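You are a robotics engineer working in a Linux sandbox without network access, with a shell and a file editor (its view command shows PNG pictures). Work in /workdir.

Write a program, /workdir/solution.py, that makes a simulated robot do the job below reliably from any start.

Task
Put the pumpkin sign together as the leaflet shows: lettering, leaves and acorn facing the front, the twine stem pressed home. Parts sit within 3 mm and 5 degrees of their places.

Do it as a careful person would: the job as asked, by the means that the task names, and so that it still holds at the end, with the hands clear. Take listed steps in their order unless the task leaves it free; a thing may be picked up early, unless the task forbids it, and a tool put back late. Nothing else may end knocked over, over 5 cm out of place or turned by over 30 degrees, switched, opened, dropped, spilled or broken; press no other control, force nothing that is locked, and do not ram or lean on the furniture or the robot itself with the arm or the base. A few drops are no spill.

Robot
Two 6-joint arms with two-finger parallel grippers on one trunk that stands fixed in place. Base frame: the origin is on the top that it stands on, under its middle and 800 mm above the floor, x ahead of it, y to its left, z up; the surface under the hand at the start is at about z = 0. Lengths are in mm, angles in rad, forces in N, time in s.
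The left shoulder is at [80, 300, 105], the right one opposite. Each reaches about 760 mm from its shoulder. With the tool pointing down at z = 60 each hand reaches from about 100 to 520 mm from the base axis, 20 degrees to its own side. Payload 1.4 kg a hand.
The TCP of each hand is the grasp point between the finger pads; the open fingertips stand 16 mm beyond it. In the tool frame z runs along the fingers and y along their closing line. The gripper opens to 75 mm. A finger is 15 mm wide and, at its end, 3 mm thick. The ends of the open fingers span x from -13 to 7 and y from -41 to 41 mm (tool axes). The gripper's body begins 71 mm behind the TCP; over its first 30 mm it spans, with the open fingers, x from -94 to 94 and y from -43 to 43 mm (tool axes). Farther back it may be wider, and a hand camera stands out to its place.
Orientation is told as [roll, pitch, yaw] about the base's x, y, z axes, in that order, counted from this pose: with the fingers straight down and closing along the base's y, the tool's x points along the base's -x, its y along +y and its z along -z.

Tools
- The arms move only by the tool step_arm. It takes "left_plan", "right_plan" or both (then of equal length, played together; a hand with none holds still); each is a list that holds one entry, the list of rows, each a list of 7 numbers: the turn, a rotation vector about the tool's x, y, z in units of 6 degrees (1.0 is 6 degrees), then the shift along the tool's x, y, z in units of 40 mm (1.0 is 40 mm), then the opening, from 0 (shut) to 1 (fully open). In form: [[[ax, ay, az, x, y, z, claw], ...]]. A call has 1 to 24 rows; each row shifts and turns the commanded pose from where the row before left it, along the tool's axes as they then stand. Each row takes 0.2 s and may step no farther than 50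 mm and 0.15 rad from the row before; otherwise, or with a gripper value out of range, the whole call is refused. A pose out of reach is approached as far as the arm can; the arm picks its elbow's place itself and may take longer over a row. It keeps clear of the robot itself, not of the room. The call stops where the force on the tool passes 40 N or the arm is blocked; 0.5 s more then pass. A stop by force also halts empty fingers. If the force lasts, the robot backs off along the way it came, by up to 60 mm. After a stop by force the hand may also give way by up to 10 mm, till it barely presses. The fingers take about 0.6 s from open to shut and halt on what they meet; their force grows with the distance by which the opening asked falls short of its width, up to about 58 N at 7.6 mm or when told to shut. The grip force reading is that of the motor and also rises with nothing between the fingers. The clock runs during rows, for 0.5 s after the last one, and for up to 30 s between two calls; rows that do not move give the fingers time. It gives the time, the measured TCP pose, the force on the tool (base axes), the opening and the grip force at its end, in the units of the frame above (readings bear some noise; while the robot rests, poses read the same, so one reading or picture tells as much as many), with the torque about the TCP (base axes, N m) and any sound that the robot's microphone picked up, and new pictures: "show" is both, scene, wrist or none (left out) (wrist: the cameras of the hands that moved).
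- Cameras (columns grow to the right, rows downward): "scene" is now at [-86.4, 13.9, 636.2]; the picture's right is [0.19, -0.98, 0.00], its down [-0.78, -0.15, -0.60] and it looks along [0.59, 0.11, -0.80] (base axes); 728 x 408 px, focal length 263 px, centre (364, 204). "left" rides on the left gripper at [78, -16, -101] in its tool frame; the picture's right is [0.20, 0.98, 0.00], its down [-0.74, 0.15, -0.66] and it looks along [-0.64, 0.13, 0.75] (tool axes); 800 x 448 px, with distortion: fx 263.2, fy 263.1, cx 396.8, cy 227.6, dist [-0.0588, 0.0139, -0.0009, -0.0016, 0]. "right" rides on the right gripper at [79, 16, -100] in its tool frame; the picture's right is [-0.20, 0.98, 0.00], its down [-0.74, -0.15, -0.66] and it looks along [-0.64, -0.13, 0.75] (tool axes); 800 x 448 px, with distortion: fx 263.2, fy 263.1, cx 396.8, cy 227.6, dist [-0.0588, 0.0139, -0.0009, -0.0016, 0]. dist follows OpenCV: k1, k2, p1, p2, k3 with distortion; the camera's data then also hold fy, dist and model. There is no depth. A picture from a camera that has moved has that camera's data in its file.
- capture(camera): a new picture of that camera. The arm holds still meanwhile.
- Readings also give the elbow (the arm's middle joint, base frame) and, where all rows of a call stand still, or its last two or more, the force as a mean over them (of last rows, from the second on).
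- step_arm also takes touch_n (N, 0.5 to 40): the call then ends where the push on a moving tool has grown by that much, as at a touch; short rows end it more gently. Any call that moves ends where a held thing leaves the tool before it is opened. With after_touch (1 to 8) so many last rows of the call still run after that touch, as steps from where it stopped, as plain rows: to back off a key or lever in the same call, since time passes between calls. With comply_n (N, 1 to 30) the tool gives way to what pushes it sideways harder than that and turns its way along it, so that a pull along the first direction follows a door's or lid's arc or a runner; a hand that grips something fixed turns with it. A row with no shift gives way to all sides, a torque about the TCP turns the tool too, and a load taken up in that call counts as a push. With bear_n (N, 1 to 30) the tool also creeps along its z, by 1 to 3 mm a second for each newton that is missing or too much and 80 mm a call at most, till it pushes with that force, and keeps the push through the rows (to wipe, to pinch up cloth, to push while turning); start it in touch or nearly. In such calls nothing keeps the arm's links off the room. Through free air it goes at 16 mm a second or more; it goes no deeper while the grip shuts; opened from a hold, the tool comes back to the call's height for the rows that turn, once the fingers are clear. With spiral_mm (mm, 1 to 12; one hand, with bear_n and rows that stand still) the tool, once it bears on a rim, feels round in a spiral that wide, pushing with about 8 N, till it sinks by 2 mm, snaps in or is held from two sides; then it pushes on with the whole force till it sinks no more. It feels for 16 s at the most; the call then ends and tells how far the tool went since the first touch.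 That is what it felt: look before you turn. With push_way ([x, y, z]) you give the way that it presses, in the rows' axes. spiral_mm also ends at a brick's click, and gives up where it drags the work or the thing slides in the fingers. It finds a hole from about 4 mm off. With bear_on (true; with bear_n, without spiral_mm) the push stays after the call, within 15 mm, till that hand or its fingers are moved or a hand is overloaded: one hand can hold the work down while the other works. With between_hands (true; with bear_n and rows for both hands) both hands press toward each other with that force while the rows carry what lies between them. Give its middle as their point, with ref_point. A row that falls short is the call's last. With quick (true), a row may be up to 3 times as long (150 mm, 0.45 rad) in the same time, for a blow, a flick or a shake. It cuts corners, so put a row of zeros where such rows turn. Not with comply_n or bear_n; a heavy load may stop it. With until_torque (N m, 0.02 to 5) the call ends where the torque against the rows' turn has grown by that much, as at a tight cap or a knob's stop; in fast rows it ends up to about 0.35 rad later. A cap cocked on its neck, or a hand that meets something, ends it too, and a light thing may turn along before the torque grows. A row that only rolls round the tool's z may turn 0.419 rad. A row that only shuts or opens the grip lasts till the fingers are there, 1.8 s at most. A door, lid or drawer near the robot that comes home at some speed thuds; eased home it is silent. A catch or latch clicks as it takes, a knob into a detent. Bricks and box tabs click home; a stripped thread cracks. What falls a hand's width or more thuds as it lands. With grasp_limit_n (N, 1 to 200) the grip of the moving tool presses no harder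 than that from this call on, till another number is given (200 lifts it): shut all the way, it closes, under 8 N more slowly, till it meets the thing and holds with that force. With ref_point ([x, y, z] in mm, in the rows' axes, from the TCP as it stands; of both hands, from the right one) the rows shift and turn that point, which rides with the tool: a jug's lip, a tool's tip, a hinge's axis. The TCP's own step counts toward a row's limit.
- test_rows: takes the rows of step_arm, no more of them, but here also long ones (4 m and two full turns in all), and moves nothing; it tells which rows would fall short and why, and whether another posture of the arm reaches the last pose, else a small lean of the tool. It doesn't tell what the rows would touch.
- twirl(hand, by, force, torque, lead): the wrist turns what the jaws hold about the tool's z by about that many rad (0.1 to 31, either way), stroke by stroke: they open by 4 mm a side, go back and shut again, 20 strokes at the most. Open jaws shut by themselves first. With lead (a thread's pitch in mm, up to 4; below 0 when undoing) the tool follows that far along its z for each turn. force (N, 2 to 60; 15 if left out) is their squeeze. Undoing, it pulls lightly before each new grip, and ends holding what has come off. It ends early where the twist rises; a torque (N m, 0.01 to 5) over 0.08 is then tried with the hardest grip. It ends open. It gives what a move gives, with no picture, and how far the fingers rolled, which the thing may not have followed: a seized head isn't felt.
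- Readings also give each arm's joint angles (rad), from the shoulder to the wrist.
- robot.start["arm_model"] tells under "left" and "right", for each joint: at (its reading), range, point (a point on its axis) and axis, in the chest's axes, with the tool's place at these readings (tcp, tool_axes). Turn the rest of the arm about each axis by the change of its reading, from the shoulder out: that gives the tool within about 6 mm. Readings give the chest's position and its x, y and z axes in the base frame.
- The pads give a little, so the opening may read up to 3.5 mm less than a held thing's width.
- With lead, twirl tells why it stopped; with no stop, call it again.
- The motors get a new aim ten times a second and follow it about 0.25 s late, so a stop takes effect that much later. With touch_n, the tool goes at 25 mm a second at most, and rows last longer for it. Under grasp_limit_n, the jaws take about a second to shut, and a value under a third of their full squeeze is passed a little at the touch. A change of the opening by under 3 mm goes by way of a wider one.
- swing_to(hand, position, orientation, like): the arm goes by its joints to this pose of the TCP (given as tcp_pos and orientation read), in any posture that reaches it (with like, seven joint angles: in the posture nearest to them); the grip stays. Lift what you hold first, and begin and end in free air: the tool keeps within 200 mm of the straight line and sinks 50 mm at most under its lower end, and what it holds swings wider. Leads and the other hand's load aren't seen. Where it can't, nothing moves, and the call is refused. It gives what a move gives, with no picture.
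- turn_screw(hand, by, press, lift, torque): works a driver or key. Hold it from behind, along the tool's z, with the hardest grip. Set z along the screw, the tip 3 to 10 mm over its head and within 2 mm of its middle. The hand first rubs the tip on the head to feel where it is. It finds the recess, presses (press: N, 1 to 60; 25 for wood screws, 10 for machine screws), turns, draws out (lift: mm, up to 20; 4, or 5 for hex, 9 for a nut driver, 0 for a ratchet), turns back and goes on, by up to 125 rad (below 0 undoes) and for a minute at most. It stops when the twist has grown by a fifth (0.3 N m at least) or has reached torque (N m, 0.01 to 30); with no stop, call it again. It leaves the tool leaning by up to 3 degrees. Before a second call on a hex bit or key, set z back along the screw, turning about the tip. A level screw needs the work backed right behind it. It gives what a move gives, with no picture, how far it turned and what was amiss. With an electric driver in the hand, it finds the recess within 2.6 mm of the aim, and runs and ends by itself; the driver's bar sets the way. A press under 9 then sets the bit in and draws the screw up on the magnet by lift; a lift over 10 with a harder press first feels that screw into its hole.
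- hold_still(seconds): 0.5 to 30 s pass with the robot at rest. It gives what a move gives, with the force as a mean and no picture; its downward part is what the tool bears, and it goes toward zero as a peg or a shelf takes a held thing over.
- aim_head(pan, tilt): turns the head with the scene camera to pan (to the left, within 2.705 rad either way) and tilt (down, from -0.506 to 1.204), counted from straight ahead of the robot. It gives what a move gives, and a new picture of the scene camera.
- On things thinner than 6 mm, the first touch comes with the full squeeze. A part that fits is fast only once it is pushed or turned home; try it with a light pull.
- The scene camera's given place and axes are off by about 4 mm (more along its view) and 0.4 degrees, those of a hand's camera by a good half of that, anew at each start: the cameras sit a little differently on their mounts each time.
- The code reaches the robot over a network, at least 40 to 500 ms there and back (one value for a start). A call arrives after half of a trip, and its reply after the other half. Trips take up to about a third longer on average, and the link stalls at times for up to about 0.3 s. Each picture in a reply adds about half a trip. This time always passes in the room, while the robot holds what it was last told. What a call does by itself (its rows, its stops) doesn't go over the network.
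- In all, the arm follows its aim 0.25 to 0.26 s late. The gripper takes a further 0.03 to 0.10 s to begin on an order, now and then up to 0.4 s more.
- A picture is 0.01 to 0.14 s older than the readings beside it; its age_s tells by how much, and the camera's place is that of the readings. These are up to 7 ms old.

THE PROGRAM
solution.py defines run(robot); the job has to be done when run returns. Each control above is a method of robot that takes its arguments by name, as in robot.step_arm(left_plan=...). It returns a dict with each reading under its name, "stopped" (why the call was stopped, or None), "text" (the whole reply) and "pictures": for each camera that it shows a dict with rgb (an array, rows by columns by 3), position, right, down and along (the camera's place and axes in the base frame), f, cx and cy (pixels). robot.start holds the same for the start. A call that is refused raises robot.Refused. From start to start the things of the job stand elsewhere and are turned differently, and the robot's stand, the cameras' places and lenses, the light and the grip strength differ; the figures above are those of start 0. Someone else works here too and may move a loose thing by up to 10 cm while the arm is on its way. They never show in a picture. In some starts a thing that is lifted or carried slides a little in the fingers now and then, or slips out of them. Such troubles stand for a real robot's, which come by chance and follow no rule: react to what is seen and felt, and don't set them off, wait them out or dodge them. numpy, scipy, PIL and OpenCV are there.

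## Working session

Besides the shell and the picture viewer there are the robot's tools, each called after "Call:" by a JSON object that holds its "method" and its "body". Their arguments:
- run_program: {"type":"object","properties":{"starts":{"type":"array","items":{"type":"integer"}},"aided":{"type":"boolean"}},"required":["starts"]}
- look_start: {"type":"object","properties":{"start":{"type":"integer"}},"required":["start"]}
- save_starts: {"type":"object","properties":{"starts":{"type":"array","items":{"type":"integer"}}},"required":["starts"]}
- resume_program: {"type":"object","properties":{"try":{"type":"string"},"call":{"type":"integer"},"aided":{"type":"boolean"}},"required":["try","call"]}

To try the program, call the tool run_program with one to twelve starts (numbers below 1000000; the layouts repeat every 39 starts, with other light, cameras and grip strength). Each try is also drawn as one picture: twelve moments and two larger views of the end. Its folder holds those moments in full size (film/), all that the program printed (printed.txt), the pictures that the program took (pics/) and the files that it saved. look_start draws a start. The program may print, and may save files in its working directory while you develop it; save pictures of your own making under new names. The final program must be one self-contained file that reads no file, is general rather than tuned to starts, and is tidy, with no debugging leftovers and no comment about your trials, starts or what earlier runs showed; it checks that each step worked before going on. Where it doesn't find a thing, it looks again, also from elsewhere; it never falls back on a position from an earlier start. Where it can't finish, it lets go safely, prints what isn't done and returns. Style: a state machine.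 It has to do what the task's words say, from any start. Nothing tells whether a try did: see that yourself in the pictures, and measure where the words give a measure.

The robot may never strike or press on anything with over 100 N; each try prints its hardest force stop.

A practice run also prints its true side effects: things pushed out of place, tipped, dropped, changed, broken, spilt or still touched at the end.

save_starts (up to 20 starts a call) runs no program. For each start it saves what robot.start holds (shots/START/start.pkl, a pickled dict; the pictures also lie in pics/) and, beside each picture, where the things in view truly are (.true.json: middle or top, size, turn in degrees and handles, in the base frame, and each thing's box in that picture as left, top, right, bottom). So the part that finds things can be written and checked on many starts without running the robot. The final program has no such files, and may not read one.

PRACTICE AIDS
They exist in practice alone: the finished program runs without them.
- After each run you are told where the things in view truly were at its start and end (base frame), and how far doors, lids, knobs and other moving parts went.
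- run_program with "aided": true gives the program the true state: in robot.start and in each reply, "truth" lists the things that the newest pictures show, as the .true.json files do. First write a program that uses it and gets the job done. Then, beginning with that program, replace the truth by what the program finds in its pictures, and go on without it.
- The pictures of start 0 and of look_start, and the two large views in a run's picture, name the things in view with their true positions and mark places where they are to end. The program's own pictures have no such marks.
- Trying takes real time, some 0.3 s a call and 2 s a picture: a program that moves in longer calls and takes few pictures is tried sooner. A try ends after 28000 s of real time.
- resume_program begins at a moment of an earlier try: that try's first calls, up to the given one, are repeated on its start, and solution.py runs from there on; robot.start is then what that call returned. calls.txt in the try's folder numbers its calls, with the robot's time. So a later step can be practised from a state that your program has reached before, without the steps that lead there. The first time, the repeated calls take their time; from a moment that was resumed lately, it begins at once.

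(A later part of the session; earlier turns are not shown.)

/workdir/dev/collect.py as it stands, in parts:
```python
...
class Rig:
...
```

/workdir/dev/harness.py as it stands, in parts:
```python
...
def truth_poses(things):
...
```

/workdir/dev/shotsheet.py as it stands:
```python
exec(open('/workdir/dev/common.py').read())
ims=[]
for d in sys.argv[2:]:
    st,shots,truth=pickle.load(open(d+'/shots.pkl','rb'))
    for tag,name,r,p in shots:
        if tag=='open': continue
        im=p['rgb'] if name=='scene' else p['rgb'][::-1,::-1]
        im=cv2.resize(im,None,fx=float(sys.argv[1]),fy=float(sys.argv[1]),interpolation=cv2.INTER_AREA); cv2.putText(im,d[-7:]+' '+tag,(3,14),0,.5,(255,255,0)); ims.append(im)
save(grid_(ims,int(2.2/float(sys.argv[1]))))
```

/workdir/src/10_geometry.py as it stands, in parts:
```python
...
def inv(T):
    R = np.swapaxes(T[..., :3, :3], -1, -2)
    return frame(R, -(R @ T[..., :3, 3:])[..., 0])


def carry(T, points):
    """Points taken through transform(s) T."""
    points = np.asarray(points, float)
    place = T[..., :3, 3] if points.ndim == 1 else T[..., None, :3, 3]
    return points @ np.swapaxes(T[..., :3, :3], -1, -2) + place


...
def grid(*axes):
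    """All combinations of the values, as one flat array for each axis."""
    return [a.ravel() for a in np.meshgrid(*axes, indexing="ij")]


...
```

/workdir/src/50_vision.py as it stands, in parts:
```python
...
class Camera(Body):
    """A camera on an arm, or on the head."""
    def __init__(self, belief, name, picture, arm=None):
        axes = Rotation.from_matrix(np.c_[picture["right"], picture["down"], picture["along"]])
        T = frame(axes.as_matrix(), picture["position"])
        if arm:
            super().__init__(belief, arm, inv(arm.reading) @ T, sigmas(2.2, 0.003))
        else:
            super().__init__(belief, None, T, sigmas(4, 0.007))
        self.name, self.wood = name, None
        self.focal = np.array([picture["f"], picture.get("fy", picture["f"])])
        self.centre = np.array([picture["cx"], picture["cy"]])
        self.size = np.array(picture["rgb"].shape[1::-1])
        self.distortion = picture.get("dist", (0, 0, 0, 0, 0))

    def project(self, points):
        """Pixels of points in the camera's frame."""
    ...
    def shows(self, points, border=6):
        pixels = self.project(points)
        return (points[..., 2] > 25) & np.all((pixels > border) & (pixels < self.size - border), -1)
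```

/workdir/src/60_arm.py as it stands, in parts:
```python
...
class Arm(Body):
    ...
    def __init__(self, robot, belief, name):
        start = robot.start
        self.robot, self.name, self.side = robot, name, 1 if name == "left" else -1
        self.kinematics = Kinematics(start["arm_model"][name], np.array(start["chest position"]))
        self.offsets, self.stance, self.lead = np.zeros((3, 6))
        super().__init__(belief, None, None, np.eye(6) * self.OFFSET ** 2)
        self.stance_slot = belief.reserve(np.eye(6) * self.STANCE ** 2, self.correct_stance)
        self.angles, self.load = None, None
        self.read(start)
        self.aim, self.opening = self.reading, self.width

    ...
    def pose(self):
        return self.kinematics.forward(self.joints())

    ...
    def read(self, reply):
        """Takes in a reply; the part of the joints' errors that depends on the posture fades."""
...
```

View /workdir/v/a.jpg

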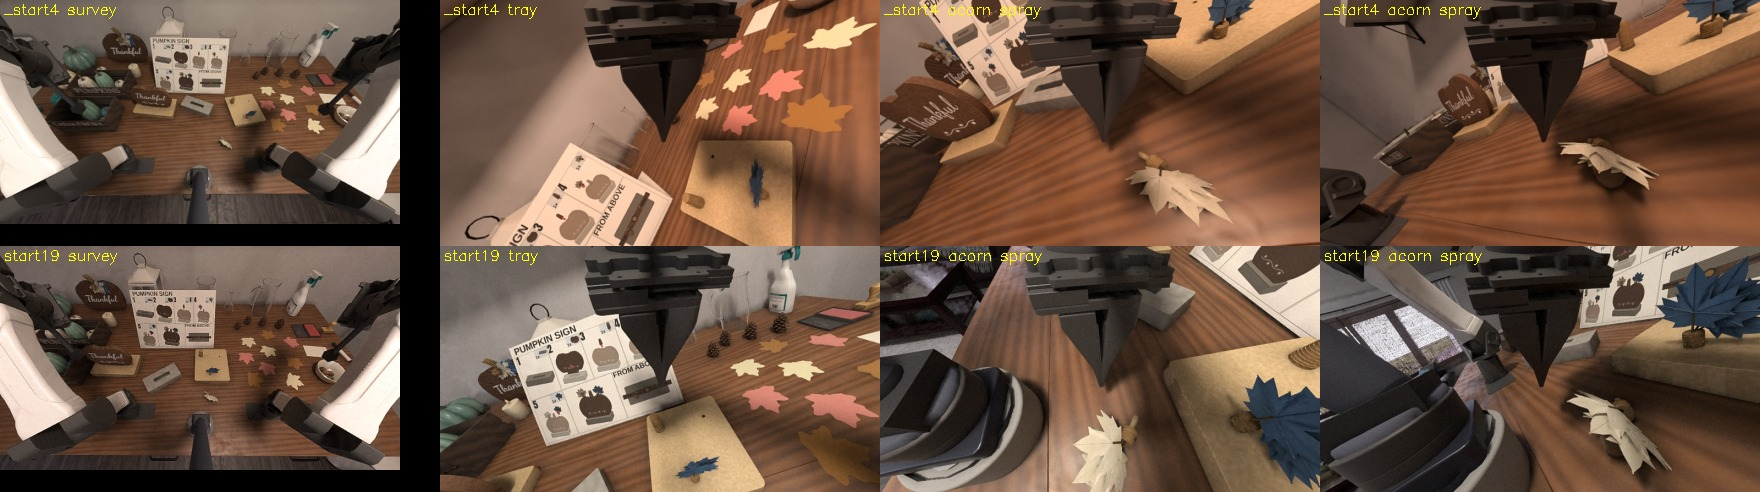

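Call:
{"method": "run_program", "body": {"starts": [1,6,8,9,11,20,26,27,33,35], "aided": true}}

```text
start 1: the program ran to its end; ended at 62 s after 34 calls; force stops 0; side effects: none; picture: runs/011_start1/film.png
truly, at the start (base frame, mm): slotted sign foot middle [261.0, -110.0, 16.0], turned -165.0 degrees; pumpkin-shaped sign board middle [352.0, 117.0, 87.0], turned -118.0 degrees; acorn spray middle [459.0, -180.0, 11.0], turned 61.0 degrees; leaf spray middle [254.0, -368.0, 51.0], turned -80.0 degrees; twine stem middle [352.0, -295.0, 39.0], turned 10.0 degrees; mini pumpkin middle [330.0, 345.0, 36.0], turned -5.0 degrees; mini pumpkin middle [477.0, 330.0, 36.0], turned -47.0 degrees; sign trimmings board middle [313.0, -358.0, 13.0], turned -80.0 degrees; tall foam gourd middle [320.0, 417.0, 75.0], turned -76.0 degrees; mini pumpkin middle [267.0, 330.0, 36.0], turned 118.0 degrees; wooden crate middle [300.0, 410.0, 55.0], turned 0.0 degrees; mini pumpkin middle [540.0, 345.0, 36.0], turned 141.0 degrees; wooden crate middle [510.0, 410.0, 55.0], turned 0.0 degrees; tall foam gourd middle [530.0, 417.0, 75.0], turned 134.0 degrees; sign rest middle [352.0, 117.0, 14.0], turned -118.0 degrees; tall foam gourd middle [490.0, 492.0, 76.0], turned 39.0 degrees
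truly, at the end (base frame, mm): slotted sign foot middle [261.0, -110.0, 16.0], turned -165.0 degrees; pumpkin-shaped sign board middle [352.0, 117.0, 87.0], turned -118.0 degrees; acorn spray middle [459.0, -180.0, 11.0], turned 61.0 degrees; leaf spray middle [254.0, -368.0, 51.0], turned -80.0 degrees; twine stem middle [352.0, -295.0, 39.0], turned 10.0 degrees; sign rest middle [352.0, 117.0, 14.0], turned -118.0 degrees; mini pumpkin middle [267.0, 330.0, 36.0], turned 118.0 degrees; mini pumpkin middle [330.0, 345.0, 36.0], turned -5.0 degrees; tall foam gourd middle [320.0, 417.0, 75.0], turned -76.0 degrees; wooden crate middle [300.0, 410.0, 55.0], turned 0.0 degrees; mini pumpkin middle [477.0, 330.0, 36.0], turned -47.0 degrees; sign trimmings board middle [313.0, -358.0, 13.0], turned -80.0 degrees; fabric maple leaf middle [265.0, -563.0, 0.0], its own corners [[306.0, -549.0, 0.0], [228.0, -539.0, 0.0], [219.0, -583.0, 0.0], [304.0, -594.0, 0.0]], 100% lying open; wooden crate middle [510.0, 410.0, 55.0], turned 0.0 degrees; tall foam gourd middle [530.0, 417.0, 75.0], turned 134.0 degrees; fabric maple leaf middle [402.0, -552.0, 0.0], its own corners [[419.0, -592.0, 0.0], [423.0, -514.0, 0.0], [379.0, -508.0, 0.0], [374.0, -593.0, 0.0]], 100% lying open
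truly, parts that move: middle bench drawer slides from 0 (shut) to 360 (open) mm: 0 at the start, 0 to 0 on the way, 0 at the end; lantern door turns from 0 (shut) to 120 (open) degrees: 0 at the start, 0 to 0 on the way, 0 at the end

start 6: the program ran to its end; ended at 66 s after 36 calls; force stops 0; side effects: none; picture: runs/011_start6/film.png
truly, at the start (base frame, mm): slotted sign foot middle [212.0, -158.0, 16.0], turned -117.0 degrees; pumpkin-shaped sign board middle [282.0, 69.0, 87.0], turned -96.0 degrees; acorn spray middle [368.0, -228.0, 11.0], turned 61.0 degrees; twine stem middle [391.0, -248.0, 10.0], turned -42.0 degrees; mini pumpkin middle [427.0, 330.0, 36.0], turned -47.0 degrees; mini pumpkin middle [490.0, 345.0, 36.0], turned 141.0 degrees; wooden crate middle [460.0, 410.0, 55.0], turned 0.0 degrees; mini pumpkin middle [280.0, 345.0, 36.0], turned -5.0 degrees; tall foam gourd middle [480.0, 417.0, 75.0], turned 134.0 degrees; sign trimmings board middle [293.0, -381.0, 13.0], turned -82.0 degrees; tall foam gourd middle [270.0, 417.0, 75.0], turned -76.0 degrees; sign leaflet middle [520.0, -136.0, 133.0], turned -89.0 degrees; wooden crate middle [250.0, 410.0, 55.0], turned 0.0 degrees; mini pumpkin middle [217.0, 330.0, 36.0], turned 118.0 degrees; tall foam gourd middle [440.0, 492.0, 76.0], turned 39.0 degrees; short battery candle middle [610.0, 280.0, 50.0], turned 0.0 degrees
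truly, at the end (base frame, mm): slotted sign foot middle [212.0, -158.0, 16.0], turned -117.0 degrees; pumpkin-shaped sign board middle [282.0, 69.0, 87.0], turned -96.0 degrees; acorn spray middle [368.0, -228.0, 11.0], turned 61.0 degrees; leaf spray middle [234.0, -390.0, 51.0], turned -82.0 degrees; sign rest middle [282.0, 69.0, 14.0], turned -96.0 degrees; middle bench drawer middle [107.0, -140.0, -131.0], slid to 0.0 (shut 0.0, open 360.0); sign trimmings board middle [293.0, -381.0, 13.0], turned -82.0 degrees; sign leaflet middle [520.0, -136.0, 133.0], turned -89.0 degrees; fabric maple leaf middle [215.0, -563.0, 0.0], its own corners [[256.0, -549.0, 0.0], [178.0, -539.0, 0.0], [169.0, -583.0, 0.0], [254.0, -594.0, 0.0]], 100% lying open; fabric maple leaf middle [352.0, -552.0, 0.0], its own corners [[369.0, -592.0, 0.0], [373.0, -514.0, 0.0], [329.0, -508.0, 0.0], [324.0, -593.0, 0.0]], 100% lying open; fabric maple leaf middle [282.0, -651.0, 0.0], its own corners [[284.0, -695.0, 0.0], [316.0, -622.0, 0.0], [276.0, -601.0, 0.0], [242.0, -680.0, 0.0]], 100% lying open; wooden crate middle [250.0, 410.0, 55.0], turned 0.0 degrees; tall foam gourd middle [270.0, 417.0, 75.0], turned -76.0 degrees
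truly, parts that move: lantern door turns from 0 (shut) to 120 (open) degrees: 0 at the start, 0 to 0 on the way, 0 at the end; middle bench drawer slides from 0 (shut) to 360 (open) mm: 0 at the start, 0 to 0 on the way, 0 at the end

start 8: the program ran to its end; ended at 79 s after 35 calls; force stops 0; side effects: none; picture: runs/011_start8/film.png
truly, at the start (base frame, mm): slotted sign foot middle [206.0, -10.0, 16.0], turned 177.0 degrees; pumpkin-shaped sign board middle [322.0, 208.0, 87.0], turned -116.0 degrees; acorn spray middle [314.0, -357.0, 16.0], turned 1.0 degrees; leaf spray middle [281.0, -229.0, 51.0], turned -66.0 degrees; twine stem middle [450.0, -79.0, 10.0], turned -77.0 degrees; sign trimmings board middle [336.0, -205.0, 13.0], turned -66.0 degrees; sign rest middle [322.0, 209.0, 14.0], turned -116.0 degrees; fabric maple leaf middle [402.0, -402.0, 0.0], its own corners [[419.0, -442.0, 0.0], [423.0, -364.0, 0.0], [379.0, -358.0, 0.0], [374.0, -443.0, 0.0]], 100% lying open; mini pumpkin middle [477.0, 480.0, 36.0], turned -47.0 degrees; fabric maple leaf middle [265.0, -413.0, 0.0], its own corners [[306.0, -399.0, 0.0], [228.0, -389.0, 0.0], [219.0, -433.0, 0.0], [304.0, -444.0, 0.0]], 100% lying open; fabric maple leaf middle [517.0, -435.0, 0.0], its own corners [[538.0, -474.0, 0.0], [535.0, -395.0, 0.0], [490.0, -394.0, 0.0], [493.0, -479.0, 0.0]], 100% lying open; fabric maple leaf middle [332.0, -501.0, 0.0], its own corners [[334.0, -545.0, 0.0], [366.0, -472.0, 0.0], [326.0, -451.0, 0.0], [292.0, -530.0, 0.0]], 100% lying open; mini pumpkin middle [540.0, 495.0, 36.0], turned 141.0 degrees; large pine cone middle [625.0, -384.0, 31.0], turned 0.0 degrees; fabric maple leaf middle [447.0, -537.0, 0.0],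 its own corners [[452.0, -581.0, 0.0], [479.0, -507.0, 0.0], [438.0, -488.0, 0.0], [408.0, -568.0, 0.0]], 100% lying open; tall foam gourd middle [320.0, 567.0, 75.0], turned -76.0 degrees
truly, at the end (base frame, mm): slotted sign foot middle [206.0, -10.0, 16.0], turned 177.0 degrees; pumpkin-shaped sign board middle [322.0, 208.0, 87.0], turned -116.0 degrees; acorn spray middle [314.0, -357.0, 16.0], turned 1.0 degrees; leaf spray middle [281.0, -229.0, 51.0], turned -66.0 degrees; twine stem middle [450.0, -79.0, 10.0], turned -77.0 degrees; sign rest middle [322.0, 209.0, 14.0], turned -116.0 degrees; mini pumpkin middle [267.0, 480.0, 36.0], turned 118.0 degrees; mini pumpkin middle [330.0, 495.0, 36.0], turned -5.0 degrees; fabric maple leaf middle [265.0, -413.0, 0.0], its own corners [[306.0, -399.0, 0.0], [228.0, -389.0, 0.0], [219.0, -433.0, 0.0], [304.0, -444.0, 0.0]], 100% lying open; fabric maple leaf middle [332.0, -501.0, 0.0], its own corners [[334.0, -545.0, 0.0], [366.0, -472.0, 0.0], [326.0, -451.0, 0.0], [292.0, -530.0, 0.0]], 100% lying open; wooden crate middle [300.0, 560.0, 55.0], turned 0.0 degrees; mini pumpkin middle [477.0, 480.0, 36.0], turned -47.0 degrees; tall foam gourd middle [320.0, 567.0, 75.0], turned -76.0 degrees; fabric maple leaf middle [402.0, -402.0, 0.0], its own corners [[419.0, -442.0, 0.0], [423.0, -364.0, 0.0], [379.0, -358.0, 0.0], [374.0, -443.0, 0.0]], 100% lying open; middle bench drawer middle [157.0, 10.0, -131.0], slid to 0.0 (shut 0.0, open 360.0); fabric maple leaf middle [259.0, -608.0, 0.0], its own corners [[302.0, -609.0, 0.0], [233.0, -572.0, 0.0], [209.0, -610.0, 0.0], [285.0, -650.0, 0.0]], 100% lying open
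truly, parts that move: lantern door turns from 0 (shut) to 120 (open) degrees: 0 at the start, 0 to 0 on the way, 0 at the end; middle bench drawer slides from 0 (shut) to 360 (open) mm: 0 at the start, 0 to 0 on the way, 0 at the end

start 9: the program ran to its end; ended at 63 s after 33 calls; force stops 0; side effects: none; picture: runs/011_start9/film.png
truly, at the start (base frame, mm): slotted sign foot middle [264.0, -189.0, 16.0], turned 112.0 degrees; pumpkin-shaped sign board middle [251.0, 67.0, 87.0], turned -87.0 degrees; acorn spray middle [372.0, -509.0, 16.0], turned 99.0 degrees; leaf spray middle [220.0, -399.0, 51.0], turned -89.0 degrees; twine stem middle [350.0, -255.0, 11.0], turned -174.0 degrees; mini pumpkin middle [427.0, 280.0, 36.0], turned -47.0 degrees; wooden crate middle [460.0, 360.0, 55.0], turned 0.0 degrees; tall foam gourd middle [480.0, 367.0, 75.0], turned 134.0 degrees; mini pumpkin middle [490.0, 295.0, 36.0], turned 141.0 degrees; mini pumpkin middle [280.0, 295.0, 36.0], turned -5.0 degrees; tall foam gourd middle [270.0, 367.0, 75.0], turned -76.0 degrees; tall foam gourd middle [440.0, 442.0, 76.0], turned 38.0 degrees; fabric maple leaf middle [215.0, -613.0, 0.0], its own corners [[256.0, -599.0, 0.0], [178.0, -589.0, 0.0], [169.0, -633.0, 0.0], [254.0, -644.0, 0.0]], 100% lying open; wooden crate middle [250.0, 360.0, 55.0], turned 0.0 degrees; mini pumpkin middle [217.0, 280.0, 36.0], turned 118.0 degrees; sign trimmings board middle [280.0, -398.0, 13.0], turned -89.0 degrees
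truly, at the end (base frame, mm): slotted sign foot middle [264.0, -189.0, 16.0], turned 112.0 degrees; pumpkin-shaped sign board middle [251.0, 67.0, 87.0], turned -87.0 degrees; acorn spray middle [372.0, -509.0, 16.0], turned 99.0 degrees; leaf spray middle [220.0, -399.0, 51.0], turned -89.0 degrees; twine stem middle [350.0, -255.0, 11.0], turned -174.0 degrees; sign rest middle [251.0, 67.0, 14.0], turned -87.0 degrees; mini pumpkin middle [217.0, 280.0, 36.0], turned 118.0 degrees; mini pumpkin middle [280.0, 295.0, 36.0], turned -5.0 degrees; tall foam gourd middle [270.0, 367.0, 75.0], turned -76.0 degrees; wooden crate middle [250.0, 360.0, 55.0], turned 0.0 degrees; mini pumpkin middle [427.0, 280.0, 36.0], turned -47.0 degrees; sign leaflet middle [521.0, -63.0, 133.0], turned -100.0 degrees; sign trimmings board middle [280.0, -398.0, 13.0], turned -89.0 degrees; wooden crate middle [460.0, 360.0, 55.0], turned 0.0 degrees; fabric maple leaf middle [215.0, -613.0, 0.0], its own corners [[256.0, -599.0, 0.0], [178.0, -589.0, 0.0], [169.0, -633.0, 0.0], [254.0, -644.0, 0.0]], 100% lying open; tall foam gourd middle [480.0, 367.0, 75.0], turned 134.0 degrees
truly, parts that move: lantern door turns from 0 (shut) to 120 (open) degrees: 0 at the start, 0 to 0 on the way, 0 at the end

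start 11: the program ran to its end; ended at 3 s after 3 calls; force stops 0; side effects: none; picture: runs/011_start11/film.png
truly, at the start (base frame, mm): slotted sign foot middle [289.0, -39.0, 16.0], turned -174.0 degrees; pumpkin-shaped sign board middle [301.0, 206.0, 87.0], turned -121.0 degrees; acorn spray middle [261.0, -108.0, 14.0], turned 179.0 degrees; leaf spray middle [290.0, -309.0, 51.0], turned -84.0 degrees; twine stem middle [394.0, -242.0, 39.0], turned 6.0 degrees; sign trimmings board middle [350.0, -303.0, 13.0], turned -84.0 degrees; sign rest middle [301.0, 207.0, 14.0], turned -121.0 degrees; mini pumpkin middle [330.0, 445.0, 36.0], turned -5.0 degrees; fabric maple leaf middle [402.0, -452.0, 0.0], its own corners [[419.0, -492.0, 0.0], [423.0, -414.0, 0.0], [379.0, -408.0, 0.0], [374.0, -493.0, 0.0]], 100% lying open; mini pumpkin middle [267.0, 430.0, 36.0], turned 118.0 degrees; mini pumpkin middle [540.0, 445.0, 36.0], turned 141.0 degrees; tall foam gourd middle [320.0, 517.0, 75.0], turned -76.0 degrees; fabric maple leaf middle [265.0, -463.0, 0.0], its own corners [[306.0, -449.0, 0.0], [228.0, -439.0, 0.0], [219.0, -483.0, 0.0], [304.0, -494.0, 0.0]], 100% lying open; wooden crate middle [300.0, 510.0, 55.0], turned 0.0 degrees; fabric maple leaf middle [517.0, -485.0, 0.0], its own corners [[538.0, -524.0, 0.0], [535.0, -445.0, 0.0], [490.0, -444.0, 0.0], [493.0, -529.0, 0.0]], 100% lying open; wooden crate middle [510.0, 510.0, 55.0], turned 0.0 degrees
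truly, at the end (base frame, mm): slotted sign foot middle [289.0, -39.0, 16.0], turned -174.0 degrees; pumpkin-shaped sign board middle [301.0, 206.0, 87.0], turned -121.0 degrees; acorn spray middle [261.0, -108.0, 14.0], turned 179.0 degrees; leaf spray middle [290.0, -309.0, 51.0], turned -84.0 degrees; twine stem middle [394.0, -242.0, 39.0], turned 6.0 degrees; sign trimmings board middle [350.0, -303.0, 13.0], turned -84.0 degrees; sign rest middle [301.0, 207.0, 14.0], turned -121.0 degrees; mini pumpkin middle [330.0, 445.0, 36.0], turned -5.0 degrees; fabric maple leaf middle [402.0, -452.0, 0.0], its own corners [[419.0, -492.0, 0.0], [423.0, -414.0, 0.0], [379.0, -408.0, 0.0], [374.0, -493.0, 0.0]], 100% lying open; mini pumpkin middle [267.0, 430.0, 36.0], turned 118.0 degrees; tall foam gourd middle [320.0, 517.0, 75.0], turned -76.0 degrees; fabric maple leaf middle [265.0, -463.0, 0.0], its own corners [[306.0, -449.0, 0.0], [228.0, -439.0, 0.0], [219.0, -483.0, 0.0], [304.0, -494.0, 0.0]], 100% lying open; wooden crate middle [300.0, 510.0, 55.0], turned 0.0 degrees; fabric maple leaf middle [517.0, -485.0, 0.0], its own corners [[538.0, -524.0, 0.0], [535.0, -445.0, 0.0], [490.0, -444.0, 0.0], [493.0, -529.0, 0.0]], 100% lying open; wooden crate middle [510.0, 510.0, 55.0], turned 0.0 degrees; tall foam gourd middle [530.0, 517.0, 75.0], turned 134.0 degrees
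TROUBLE the left arm refused a move: 1.0013333333333332 is not a number from 0 to 1

start 20: the program ran to its end; ended at 75 s after 36 calls; force stops 0; side effects: none; picture: runs/011_start20/film.png
truly, at the start (base frame, mm): slotted sign foot middle [253.0, 217.0, 16.0], turned 123.0 degrees; pumpkin-shaped sign board middle [300.0, 482.0, 87.0], turned -75.0 degrees; acorn spray middle [595.0, -120.0, 16.0], turned 21.0 degrees; leaf spray middle [244.0, -21.0, 51.0], turned -80.0 degrees; twine stem middle [343.0, 52.0, 39.0], turned 10.0 degrees; fabric maple leaf middle [447.0, -337.0, 0.0], its own corners [[452.0, -381.0, 0.0], [479.0, -307.0, 0.0], [438.0, -288.0, 0.0], [408.0, -368.0, 0.0]], 100% lying open; fabric maple leaf middle [332.0, -301.0, 0.0], its own corners [[334.0, -345.0, 0.0], [366.0, -272.0, 0.0], [326.0, -251.0, 0.0], [292.0, -330.0, 0.0]], 100% lying open; fabric maple leaf middle [402.0, -202.0, 0.0], its own corners [[419.0, -242.0, 0.0], [423.0, -164.0, 0.0], [379.0, -158.0, 0.0], [374.0, -243.0, 0.0]], 100% lying open; sign leaflet middle [558.0, 240.0, 133.0], turned -82.0 degrees; fabric maple leaf middle [517.0, -235.0, 0.0], its own corners [[538.0, -274.0, 0.0], [535.0, -195.0, 0.0], [490.0, -194.0, 0.0], [493.0, -279.0, 0.0]], 100% lying open; fabric maple leaf middle [265.0, -213.0, 0.0], its own corners [[306.0, -199.0, 0.0], [228.0, -189.0, 0.0], [219.0, -233.0, 0.0], [304.0, -244.0, 0.0]], 100% lying open; fabric maple leaf middle [259.0, -408.0, 0.0], its own corners [[302.0, -409.0, 0.0], [233.0, -372.0, 0.0], [209.0, -410.0, 0.0], [285.0, -450.0, 0.0]], 100% lying open; fabric maple leaf middle [565.0, -369.0, 0.0], its own corners [[532.0, -340.0, 0.0], [562.0, -413.0, 0.0], [605.0, -398.0,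 0.0], [572.0, -319.0, 0.0]], 100% lying open; sign rest middle [300.0, 482.0, 14.0], turned -75.0 degrees; large pine cone middle [625.0, -184.0, 31.0], turned 0.0 degrees; large pine cone middle [655.0, -350.0, 35.0], turned 140.0 degrees
truly, at the end (base frame, mm): slotted sign foot middle [253.0, 217.0, 16.0], turned 123.0 degrees; pumpkin-shaped sign board middle [300.0, 482.0, 87.0], turned -75.0 degrees; acorn spray middle [595.0, -120.0, 16.0], turned 21.0 degrees; leaf spray middle [244.0, -21.0, 51.0], turned -80.0 degrees; twine stem middle [343.0, 52.0, 39.0], turned 10.0 degrees; sign rest middle [300.0, 482.0, 14.0], turned -75.0 degrees; wooden crate middle [300.0, 760.0, 55.0], turned 0.0 degrees; tall foam gourd middle [320.0, 767.0, 75.0], turned -76.0 degrees; fabric maple leaf middle [259.0, -408.0, 0.0], its own corners [[302.0, -409.0, 0.0], [233.0, -372.0, 0.0], [209.0, -410.0, 0.0], [285.0, -450.0, 0.0]], 100% lying open; fabric maple leaf middle [332.0, -301.0, 0.0], its own corners [[334.0, -345.0, 0.0], [366.0, -272.0, 0.0], [326.0, -251.0, 0.0], [292.0, -330.0, 0.0]], 100% lying open; mini pumpkin middle [540.0, 695.0, 36.0], turned 141.0 degrees; wooden crate middle [510.0, 760.0, 55.0], turned 0.0 degrees; fabric maple leaf middle [265.0, -213.0, 0.0], its own corners [[306.0, -199.0, 0.0], [228.0, -189.0, 0.0], [219.0, -233.0, 0.0], [304.0, -244.0, 0.0]], 100% lying open; tall foam gourd middle [530.0, 767.0, 75.0], turned 134.0 degrees; left bench drawer middle [157.0, 823.0, -131.0], slid to 0.0 (shut 0.0, open 360.0); fabric maple leaf middle [447.0, -337.0, 0.0], its own corners [[452.0, -381.0, 0.0], [479.0, -307.0, 0.0], [438.0, -288.0, 0.0], [408.0, -368.0, 0.0]], 100% lying open
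truly, parts that move: middle bench drawer slides from 0 (shut) to 360 (open) mm: 0 at the start, 0 to 0 on the way, 0 at the end; left bench drawer slides from 0 (shut) to 360 (open) mm: 0 at the start, 0 to 0 on the way, 0 at the end

start 26: the program ran to its end; ended at 66 s after 35 calls; force stops 0; side effects: none; picture: runs/011_start26/film.png
truly, at the start (base frame, mm): slotted sign foot middle [203.0, -32.0, 16.0], turned -11.0 degrees; pumpkin-shaped sign board middle [343.0, 258.0, 87.0], turned -106.0 degrees; acorn spray middle [408.0, -48.0, 11.0], turned -171.0 degrees; leaf spray middle [247.0, -226.0, 51.0], turned -93.0 degrees; twine stem middle [418.0, -99.0, 11.0], turned -34.0 degrees; sign rest middle [343.0, 258.0, 14.0], turned -106.0 degrees; sign trimmings board middle [307.0, -229.0, 13.0], turned -93.0 degrees; fabric maple leaf middle [402.0, -402.0, 0.0], its own corners [[419.0, -442.0, 0.0], [423.0, -364.0, 0.0], [379.0, -358.0, 0.0], [374.0, -443.0, 0.0]], 100% lying open; fabric maple leaf middle [517.0, -435.0, 0.0], its own corners [[538.0, -474.0, 0.0], [535.0, -395.0, 0.0], [490.0, -394.0, 0.0], [493.0, -479.0, 0.0]], 100% lying open; fabric maple leaf middle [265.0, -413.0, 0.0], its own corners [[306.0, -399.0, 0.0], [228.0, -389.0, 0.0], [219.0, -433.0, 0.0], [304.0, -444.0, 0.0]], 100% lying open; fabric maple leaf middle [332.0, -501.0, 0.0], its own corners [[334.0, -545.0, 0.0], [366.0, -472.0, 0.0], [326.0, -451.0, 0.0], [292.0, -530.0, 0.0]], 100% lying open; mini pumpkin middle [540.0, 495.0, 36.0], turned 141.0 degrees; large pine cone middle [625.0, -384.0, 31.0], turned 0.0 degrees; fabric maple leaf middle [447.0, -537.0, 0.0], its own corners [[452.0, -581.0, 0.0], [479.0, -507.0, 0.0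], [438.0, -488.0, 0.0], [408.0, -568.0, 0.0]], 100% lying open; tall foam gourd middle [320.0, 567.0, 75.0], turned -76.0 degrees; wooden crate middle [300.0, 560.0, 55.0], turned 0.0 degrees
truly, at the end (base frame, mm): slotted sign foot middle [203.0, -32.0, 16.0], turned -11.0 degrees; pumpkin-shaped sign board middle [343.0, 258.0, 87.0], turned -106.0 degrees; acorn spray middle [408.0, -48.0, 11.0], turned -171.0 degrees; leaf spray middle [247.0, -226.0, 51.0], turned -93.0 degrees; twine stem middle [418.0, -99.0, 11.0], turned -34.0 degrees; sign rest middle [343.0, 258.0, 14.0], turned -106.0 degrees; mini pumpkin middle [267.0, 480.0, 36.0], turned 118.0 degrees; mini pumpkin middle [330.0, 495.0, 36.0], turned -5.0 degrees; wooden crate middle [300.0, 560.0, 55.0], turned 0.0 degrees; tall foam gourd middle [320.0, 567.0, 75.0], turned -76.0 degrees; fabric maple leaf middle [265.0, -413.0, 0.0], its own corners [[306.0, -399.0, 0.0], [228.0, -389.0, 0.0], [219.0, -433.0, 0.0], [304.0, -444.0, 0.0]], 100% lying open; mini pumpkin middle [540.0, 495.0, 36.0], turned 141.0 degrees; fabric maple leaf middle [332.0, -501.0, 0.0], its own corners [[334.0, -545.0, 0.0], [366.0, -472.0, 0.0], [326.0, -451.0, 0.0], [292.0, -530.0, 0.0]], 100% lying open; wooden crate middle [510.0, 560.0, 55.0], turned 0.0 degrees; fabric maple leaf middle [402.0, -402.0, 0.0], its own corners [[419.0, -442.0, 0.0], [423.0, -364.0, 0.0], [379.0, -358.0, 0.0], [374.0, -443.0, 0.0]], 100% lying open; sign trimmings board middle [307.0, -229.0, 13.0], turned -93.0 degrees
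truly, parts that move: lantern door turns from 0 (shut) to 120 (open) degrees: 0 at the start, 0 to 0 on the way, 0 at the end; middle bench drawer slides from 0 (shut) to 360 (open) mm: 0 at the start, 0 to 0 on the way, 0 at the end

start 27: the program ran to its end; ended at 70 s after 37 calls; force stops 0; side effects: none; picture: runs/011_start27/film.png
truly, at the start (base frame, mm): slotted sign foot middle [295.0, 223.0, 16.0], turned 159.0 degrees; pumpkin-shaped sign board middle [302.0, 438.0, 87.0], turned -78.0 degrees; acorn spray middle [211.0, 6.0, 16.0], turned -18.0 degrees; leaf spray middle [279.0, -12.0, 51.0], turned -88.0 degrees; twine stem middle [430.0, 79.0, 39.0], turned 74.0 degrees; fabric maple leaf middle [447.0, -337.0, 0.0], its own corners [[452.0, -381.0, 0.0], [479.0, -307.0, 0.0], [438.0, -288.0, 0.0], [408.0, -368.0, 0.0]], 100% lying open; fabric maple leaf middle [332.0, -301.0, 0.0], its own corners [[334.0, -345.0, 0.0], [366.0, -272.0, 0.0], [326.0, -251.0, 0.0], [292.0, -330.0, 0.0]], 100% lying open; fabric maple leaf middle [402.0, -202.0, 0.0], its own corners [[419.0, -242.0, 0.0], [423.0, -164.0, 0.0], [379.0, -158.0, 0.0], [374.0, -243.0, 0.0]], 100% lying open; sign leaflet middle [562.0, 254.0, 133.0], turned -90.0 degrees; fabric maple leaf middle [517.0, -235.0, 0.0], its own corners [[538.0, -274.0, 0.0], [535.0, -195.0, 0.0], [490.0, -194.0, 0.0], [493.0, -279.0, 0.0]], 100% lying open; fabric maple leaf middle [265.0, -213.0, 0.0], its own corners [[306.0, -199.0, 0.0], [228.0, -189.0, 0.0], [219.0, -233.0, 0.0], [304.0, -244.0, 0.0]], 100% lying open; sign rest middle [302.0, 438.0, 14.0], turned -78.0 degrees; fabric maple leaf middle [259.0, -408.0, 0.0], its own corners [[302.0, -409.0, 0.0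], [233.0, -372.0, 0.0], [209.0, -410.0, 0.0], [285.0, -450.0, 0.0]], 100% lying open; fabric maple leaf middle [565.0, -369.0, 0.0], its own corners [[532.0, -340.0, 0.0], [562.0, -413.0, 0.0], [605.0, -398.0, 0.0], [572.0, -319.0, 0.0]], 100% lying open; large pine cone middle [625.0, -184.0, 31.0], turned 0.0 degrees; large pine cone middle [655.0, -350.0, 35.0], turned 140.0 degrees
truly, at the end (base frame, mm): slotted sign foot middle [295.0, 223.0, 16.0], turned 159.0 degrees; pumpkin-shaped sign board middle [302.0, 438.0, 87.0], turned -78.0 degrees; acorn spray middle [211.0, 6.0, 16.0], turned -18.0 degrees; leaf spray middle [279.0, -12.0, 51.0], turned -88.0 degrees; twine stem middle [430.0, 79.0, 39.0], turned 74.0 degrees; sign rest middle [302.0, 438.0, 14.0], turned -78.0 degrees; sign leaflet middle [562.0, 254.0, 133.0], turned -90.0 degrees; fabric maple leaf middle [259.0, -408.0, 0.0], its own corners [[302.0, -409.0, 0.0], [233.0, -372.0, 0.0], [209.0, -410.0, 0.0], [285.0, -450.0, 0.0]], 100% lying open; wooden crate middle [300.0, 760.0, 55.0], turned 0.0 degrees; mini pumpkin middle [477.0, 680.0, 36.0], turned -47.0 degrees; middle bench drawer middle [157.0, 210.0, -131.0], slid to 0.0 (shut 0.0, open 360.0); fabric maple leaf middle [332.0, -301.0, 0.0], its own corners [[334.0, -345.0, 0.0], [366.0, -272.0, 0.0], [326.0, -251.0, 0.0], [292.0, -330.0, 0.0]], 100% lying open; fabric maple leaf middle [265.0, -213.0, 0.0], its own corners [[306.0, -199.0, 0.0], [228.0, -189.0, 0.0], [219.0, -233.0, 0.0], [304.0, -244.0, 0.0]], 100% lying open; fabric maple leaf middle [447.0, -337.0, 0.0], its own corners [[452.0, -381.0, 0.0], [479.0, -307.0, 0.0], [438.0, -288.0, 0.0], [408.0, -368.0, 0.0]], 100% lying open
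truly, parts that move: middle bench drawer slides from 0 (shut) to 360 (open) mm: 0 at the start, 0 to 0 on the way, 0 at the end; lantern door turns from 0 (shut) to 120 (open) degrees: 0 at the start, 0 to 0 on the way, 0 at the end

start 33: the program ran to its end; ended at 72 s after 34 calls; force stops 0; side effects: none; picture: runs/011_start33/film.png
truly, at the start (base frame, mm): slotted sign foot middle [167.0, -101.0, 16.0], turned -27.0 degrees; pumpkin-shaped sign board middle [285.0, 128.0, 87.0], turned -83.0 degrees; acorn spray middle [409.0, -394.0, 31.0], turned -149.0 degrees; leaf spray middle [243.0, -341.0, 51.0], turned -79.0 degrees; twine stem middle [341.0, -266.0, 39.0], turned 11.0 degrees; mini pumpkin middle [427.0, 380.0, 36.0], turned -47.0 degrees; sign trimmings board middle [302.0, -330.0, 13.0], turned -79.0 degrees; mini pumpkin middle [489.0, 395.0, 36.0], turned 141.0 degrees; mini pumpkin middle [280.0, 395.0, 36.0], turned -5.0 degrees; wooden crate middle [459.0, 460.0, 55.0], turned 0.0 degrees; tall foam gourd middle [480.0, 467.0, 75.0], turned 134.0 degrees; tall foam gourd middle [270.0, 467.0, 75.0], turned -76.0 degrees; sign rest middle [285.0, 128.0, 14.0], turned -83.0 degrees; short battery candle middle [610.0, 330.0, 50.0], turned 0.0 degrees; wooden crate middle [250.0, 460.0, 55.0], turned 0.0 degrees; fabric maple leaf middle [352.0, -502.0, 0.0], its own corners [[369.0, -542.0, 0.0], [373.0, -464.0, 0.0], [329.0, -458.0, 0.0], [324.0, -543.0, 0.0]], 100% lying open
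truly, at the end (base frame, mm): slotted sign foot middle [167.0, -101.0, 16.0], turned -27.0 degrees; pumpkin-shaped sign board middle [285.0, 128.0, 87.0], turned -83.0 degrees; acorn spray middle [409.0, -394.0, 31.0], turned -149.0 degrees; leaf spray middle [243.0, -341.0, 51.0], turned -79.0 degrees; twine stem middle [341.0, -266.0, 39.0], turned 11.0 degrees; sign rest middle [285.0, 128.0, 14.0], turned -83.0 degrees; mini pumpkin middle [217.0, 380.0, 36.0], turned 118.0 degrees; mini pumpkin middle [280.0, 395.0, 36.0], turned -5.0 degrees; mini pumpkin middle [427.0, 380.0, 36.0], turned -47.0 degrees; sign leaflet middle [530.0, -56.0, 133.0], turned -92.0 degrees; wooden crate middle [250.0, 460.0, 55.0], turned 0.0 degrees; tall foam gourd middle [270.0, 467.0, 75.0], turned -76.0 degrees; sign trimmings board middle [302.0, -330.0, 13.0], turned -79.0 degrees; fabric maple leaf middle [215.0, -513.0, 0.0], its own corners [[256.0, -499.0, 0.0], [178.0, -489.0, 0.0], [169.0, -533.0, 0.0], [254.0, -544.0, 0.0]], 100% lying open; fabric maple leaf middle [352.0, -502.0, 0.0], its own corners [[369.0, -542.0, 0.0], [373.0, -464.0, 0.0], [329.0, -458.0, 0.0], [324.0, -543.0, 0.0]], 100% lying open; fabric maple leaf middle [282.0, -601.0, 0.0], its own corners [[284.0, -645.0, 0.0], [316.0, -572.0, 0.0], [276.0, -551.0, 0.0], [242.0, -630.0, 0.0]], 100% lying open
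truly, parts that move: middle bench drawer slides from 0 (shut) to 360 (open) mm: 0 at the start, 0 to 0 on the way, 0 at the end

start 35: the program ran to its end; ended at 2 s after 3 calls; force stops 0; side effects: none; picture: runs/011_start35/film.png
truly, at the start (base frame, mm): slotted sign foot middle [320.0, 50.0, 16.0], turned 150.0 degrees; pumpkin-shaped sign board middle [378.0, 274.0, 87.0], turned -90.0 degrees; acorn spray middle [400.0, -352.0, 16.0], turned 8.0 degrees; leaf spray middle [258.0, -151.0, 51.0], turned -101.0 degrees; twine stem middle [436.0, -112.0, 32.0], turned -94.0 degrees; sign rest middle [378.0, 274.0, 14.0], turned -90.0 degrees; fabric maple leaf middle [402.0, -403.0, 0.0], its own corners [[419.0, -444.0, 0.0], [424.0, -365.0, 0.0], [379.0, -359.0, 0.0], [374.0, -445.0, 0.0]], 100% lying open; sign trimmings board middle [317.0, -162.0, 13.0], turned -101.0 degrees; fabric maple leaf middle [265.0, -413.0, 0.0], its own corners [[306.0, -399.0, 0.0], [228.0, -389.0, 0.0], [219.0, -433.0, 0.0], [304.0, -444.0, 0.0]], 100% lying open; fabric maple leaf middle [517.0, -435.0, 0.0], its own corners [[538.0, -474.0, 0.0], [535.0, -395.0, 0.0], [490.0, -394.0, 0.0], [493.0, -479.0, 0.0]], 100% lying open; fabric maple leaf middle [332.0, -501.0, 0.0], its own corners [[334.0, -545.0, 0.0], [366.0, -472.0, 0.0], [326.0, -451.0, 0.0], [292.0, -530.0, 0.0]], 100% lying open; mini pumpkin middle [540.0, 495.0, 36.0], turned 141.0 degrees; large pine cone middle [625.0, -384.0, 31.0], turned 0.0 degrees; fabric maple leaf middle [447.0, -537.0, 0.0], its own corners [[452.0, -581.0, 0.0], [479.0, -507.0, 0.0], [438.0, -488.0, 0.0], [408.0, -568.0, 0.0]], 100% lying open; tall foam gourd middle [320.0, 567.0, 75.0], turned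 -76.0 degrees; wooden crate middle [300.0, 560.0, 55.0], turned 0.0 degrees
truly, at the end (base frame, mm): slotted sign foot middle [320.0, 50.0, 16.0], turned 150.0 degrees; pumpkin-shaped sign board middle [378.0, 274.0, 87.0], turned -90.0 degrees; acorn spray middle [400.0, -352.0, 16.0], turned 8.0 degrees; leaf spray middle [258.0, -151.0, 51.0], turned -101.0 degrees; twine stem middle [436.0, -112.0, 32.0], turned -94.0 degrees; sign rest middle [378.0, 274.0, 14.0], turned -90.0 degrees; fabric maple leaf middle [402.0, -403.0, 0.0], its own corners [[419.0, -444.0, 0.0], [424.0, -365.0, 0.0], [379.0, -359.0, 0.0], [374.0, -445.0, 0.0]], 100% lying open; sign trimmings board middle [317.0, -162.0, 13.0], turned -101.0 degrees; fabric maple leaf middle [265.0, -413.0, 0.0], its own corners [[306.0, -399.0, 0.0], [228.0, -389.0, 0.0], [219.0, -433.0, 0.0], [304.0, -444.0, 0.0]], 100% lying open; fabric maple leaf middle [517.0, -435.0, 0.0], its own corners [[538.0, -474.0, 0.0], [535.0, -395.0, 0.0], [490.0, -394.0, 0.0], [493.0, -479.0, 0.0]], 100% lying open; fabric maple leaf middle [332.0, -501.0, 0.0], its own corners [[334.0, -545.0, 0.0], [366.0, -472.0, 0.0], [326.0, -451.0, 0.0], [292.0, -530.0, 0.0]], 100% lying open; mini pumpkin middle [540.0, 495.0, 36.0], turned 141.0 degrees; large pine cone middle [625.0, -384.0, 31.0], turned 0.0 degrees; fabric maple leaf middle [447.0, -537.0, 0.0], its own corners [[452.0, -581.0, 0.0], [479.0, -507.0, 0.0], [438.0, -488.0, 0.0], [408.0, -568.0, 0.0]], 100% lying open; tall foam gourd middle [320.0, 567.0, 75.0], turned -76.0 degrees; wooden crate middle [300.0, 560.0, 55.0], turned 0.0 degrees
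TROUBLE the left arm refused a move: 1.0013333333333332 is not a number from 0 to 1
```

```bash
cd /workdir; sed -i 's/self.aim, self.opening = self.reading, self.width/self.aim, self.opening = self.reading, min(self.width, FULL_OPENING)/' src/60_arm.py
cat >> src/50_vision.py <<'E'

    def note_wood(self, shades):
        """Keeps the table's colour up to date; all other colours are judged against it."""
        x, y = grid(np.arange(100, 600, 6), np.arange(-650, 650, 6))
        points = carry(inv(self.pose()), np.c_[x, y, 0 * x])
        pixels = self.project(points[self.shows(points)]).astype(int)
        found = shades[pixels[:, 1], pixels[:, 0]]
        self.woods.append(found[(found[:, 0] - found[:, 1] > 0.5) & (found[:, 0] > 0.25) & (found[:, 2] > 3.4)])
        if sum(map(len, self.woods)) > 50:
            self.wood = np.median(np.concatenate(self.woods), 0)


def shades_of(rgb):
    """Redness, blueness and brightness, on a log scale."""
    red, green, blue = np.moveaxis(np.log(rgb + 6), -1, 0)
    return np.stack([red - green, blue - green, green], -1)
E
sed -i 's/self.name, self.wood = name, None/self.name, self.wood, self.woods = name, np.array([0.45, -0.35, 4.3]), []/' src/50_vision.py
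cat > dev/data.py <<'E'
exec(open('/workdir/dev/common.py').read()); exec(open('/workdir/dev/harness.py').read()); exec(open('/workdir/dev/collect.py').read())
RUNS=[d for d in sorted(glob.glob('/workdir/runs/01[01]_*')) if not d.endswith(('t11','t35'))]
class Fake: pass
def load(d):
    st,shots,truth=pickle.load(open(d+'/shots.pkl','rb')); f=Fake(); f.start=st; R=Rig(f)
    R.cams['scene']=Camera(R.belief,'scene',[p for t,n,r,p in shots if n=='scene'][0])
    return R,shots,truth
E
cat > dev/c1.py <<'E'
exec(open('/workdir/dev/data.py').read())
for d in RUNS:
    R,shots,truth=load(d); P=truth_poses(truth.values()); o=d[-4:]
    for tag,n,r,p in shots:
        for a in R.arms: a.read(r)
        c=R.cams[n]; S=shades_of(cv2.GaussianBlur(p['rgb'].astype('f4'),(0,0),.8)); c.note_wood(S)
        if n!='scene': continue
        def at(T,pts):
            u=c.project(carry(inv(c.pose())@T,np.array(pts,float))).astype(int); return np.median(S[u[:,1],u[:,0]],0)-c.wood
        o+=f' wood{c.wood.round(2)}'
        o+=f" foot{at(P['foot'],[(x,y,32) for x in(-70,-60,60,70) for y in(-20,0,20)]).round(2)} tray{at(P['tray'],[(x,y,25) for x in(-60,0,60) for y in(-60,0,70)]).round(2)} board{at(P['board'],[(x,-9,z) for x in(-70,-50,50,70) for z in(45,130,140)]).round(2)}"
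        if 'leaflet' in P: o+=f" paper{at(P['leaflet'],[(x,0,z) for x in(-10,30,60,100,150) for z in(255,260)]).round(2)}"
    print(o,R.cams['right'].wood.round(2))
E
python3 dev/c1.py; python3 dev/shotsheet.py .44 runs/011_start{1,6,8,26,27,33}
```

```text
rt19 wood[ 0.43 -0.36  4.13] foot[-0.28  0.24  0.66] tray[-0.19  0.02  0.82] board[-0.02  0.05 -0.41] paper[-0.29  0.26  1.05] [ 0.36 -0.34  4.42]
art4 wood[ 0.38 -0.36  4.31] foot[-0.28  0.23  0.6 ] tray[-0.17  0.03  0.71] board[-0.01  0.01 -0.35] paper[-0.3   0.26  0.86] [ 0.48 -0.41  4.35]
art1 wood[ 0.38 -0.35  4.27] foot[-0.28  0.23  0.58] tray[-0.17  0.02  0.63] board[-0.04  0.04 -0.43] paper[-0.3   0.27  0.94] [ 0.35 -0.35  4.26]
rt20 wood[ 0.36 -0.35  4.29] foot[-0.28  0.23  0.59] tray[-0.18  0.02  0.76] board[-0.05  0.05 -0.25] paper[-0.29  0.26  1.01] [ 0.37 -0.33  4.32]
rt26 wood[ 0.36 -0.36  4.41] foot[-0.29  0.24  0.64] tray[-0.18  0.03  0.67] board[-0.02  0.04 -0.42] paper[-0.31  0.26  1.01] [ 0.38 -0.39  4.39]
rt27 wood[ 0.37 -0.36  4.12] foot[-0.27  0.24  0.58] tray[-0.18  0.02  0.77] board[-0.04  0.03 -0.24] paper[-0.29  0.26  0.85] [ 0.35 -0.3   4.26]
rt33 wood[ 0.4  -0.4   4.31] foot[-0.28  0.23  0.61] tray[-0.16  0.01  0.26] board[-0.03  0.02 -0.19] paper[-0.31  0.27  1.01] [ 0.38 -0.39  4.25]
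art6 wood[ 0.36 -0.3   4.33] foot[-0.27  0.22  0.42] tray[-0.17  0.01  0.67] board[-0.03  0.04 -0.22] paper[-0.29  0.25  0.85] [ 0.35 -0.31  4.21]
art8 wood[ 0.4  -0.39  4.24] foot[-0.29  0.24  0.67] tray[-0.18  0.03  0.8 ] board[-0.04  0.06 -0.49] paper[-0.29  0.26  1.  ] [ 0.4  -0.44  4.29]
art9 wood[ 0.33 -0.3   4.29] foot[-0.27  0.22  0.21] tray[-0.17  0.01  0.84] board[-0.04  0.05 -0.15] paper[-0.28  0.24  1.05] [ 0.36 -0.33  4.29]
```

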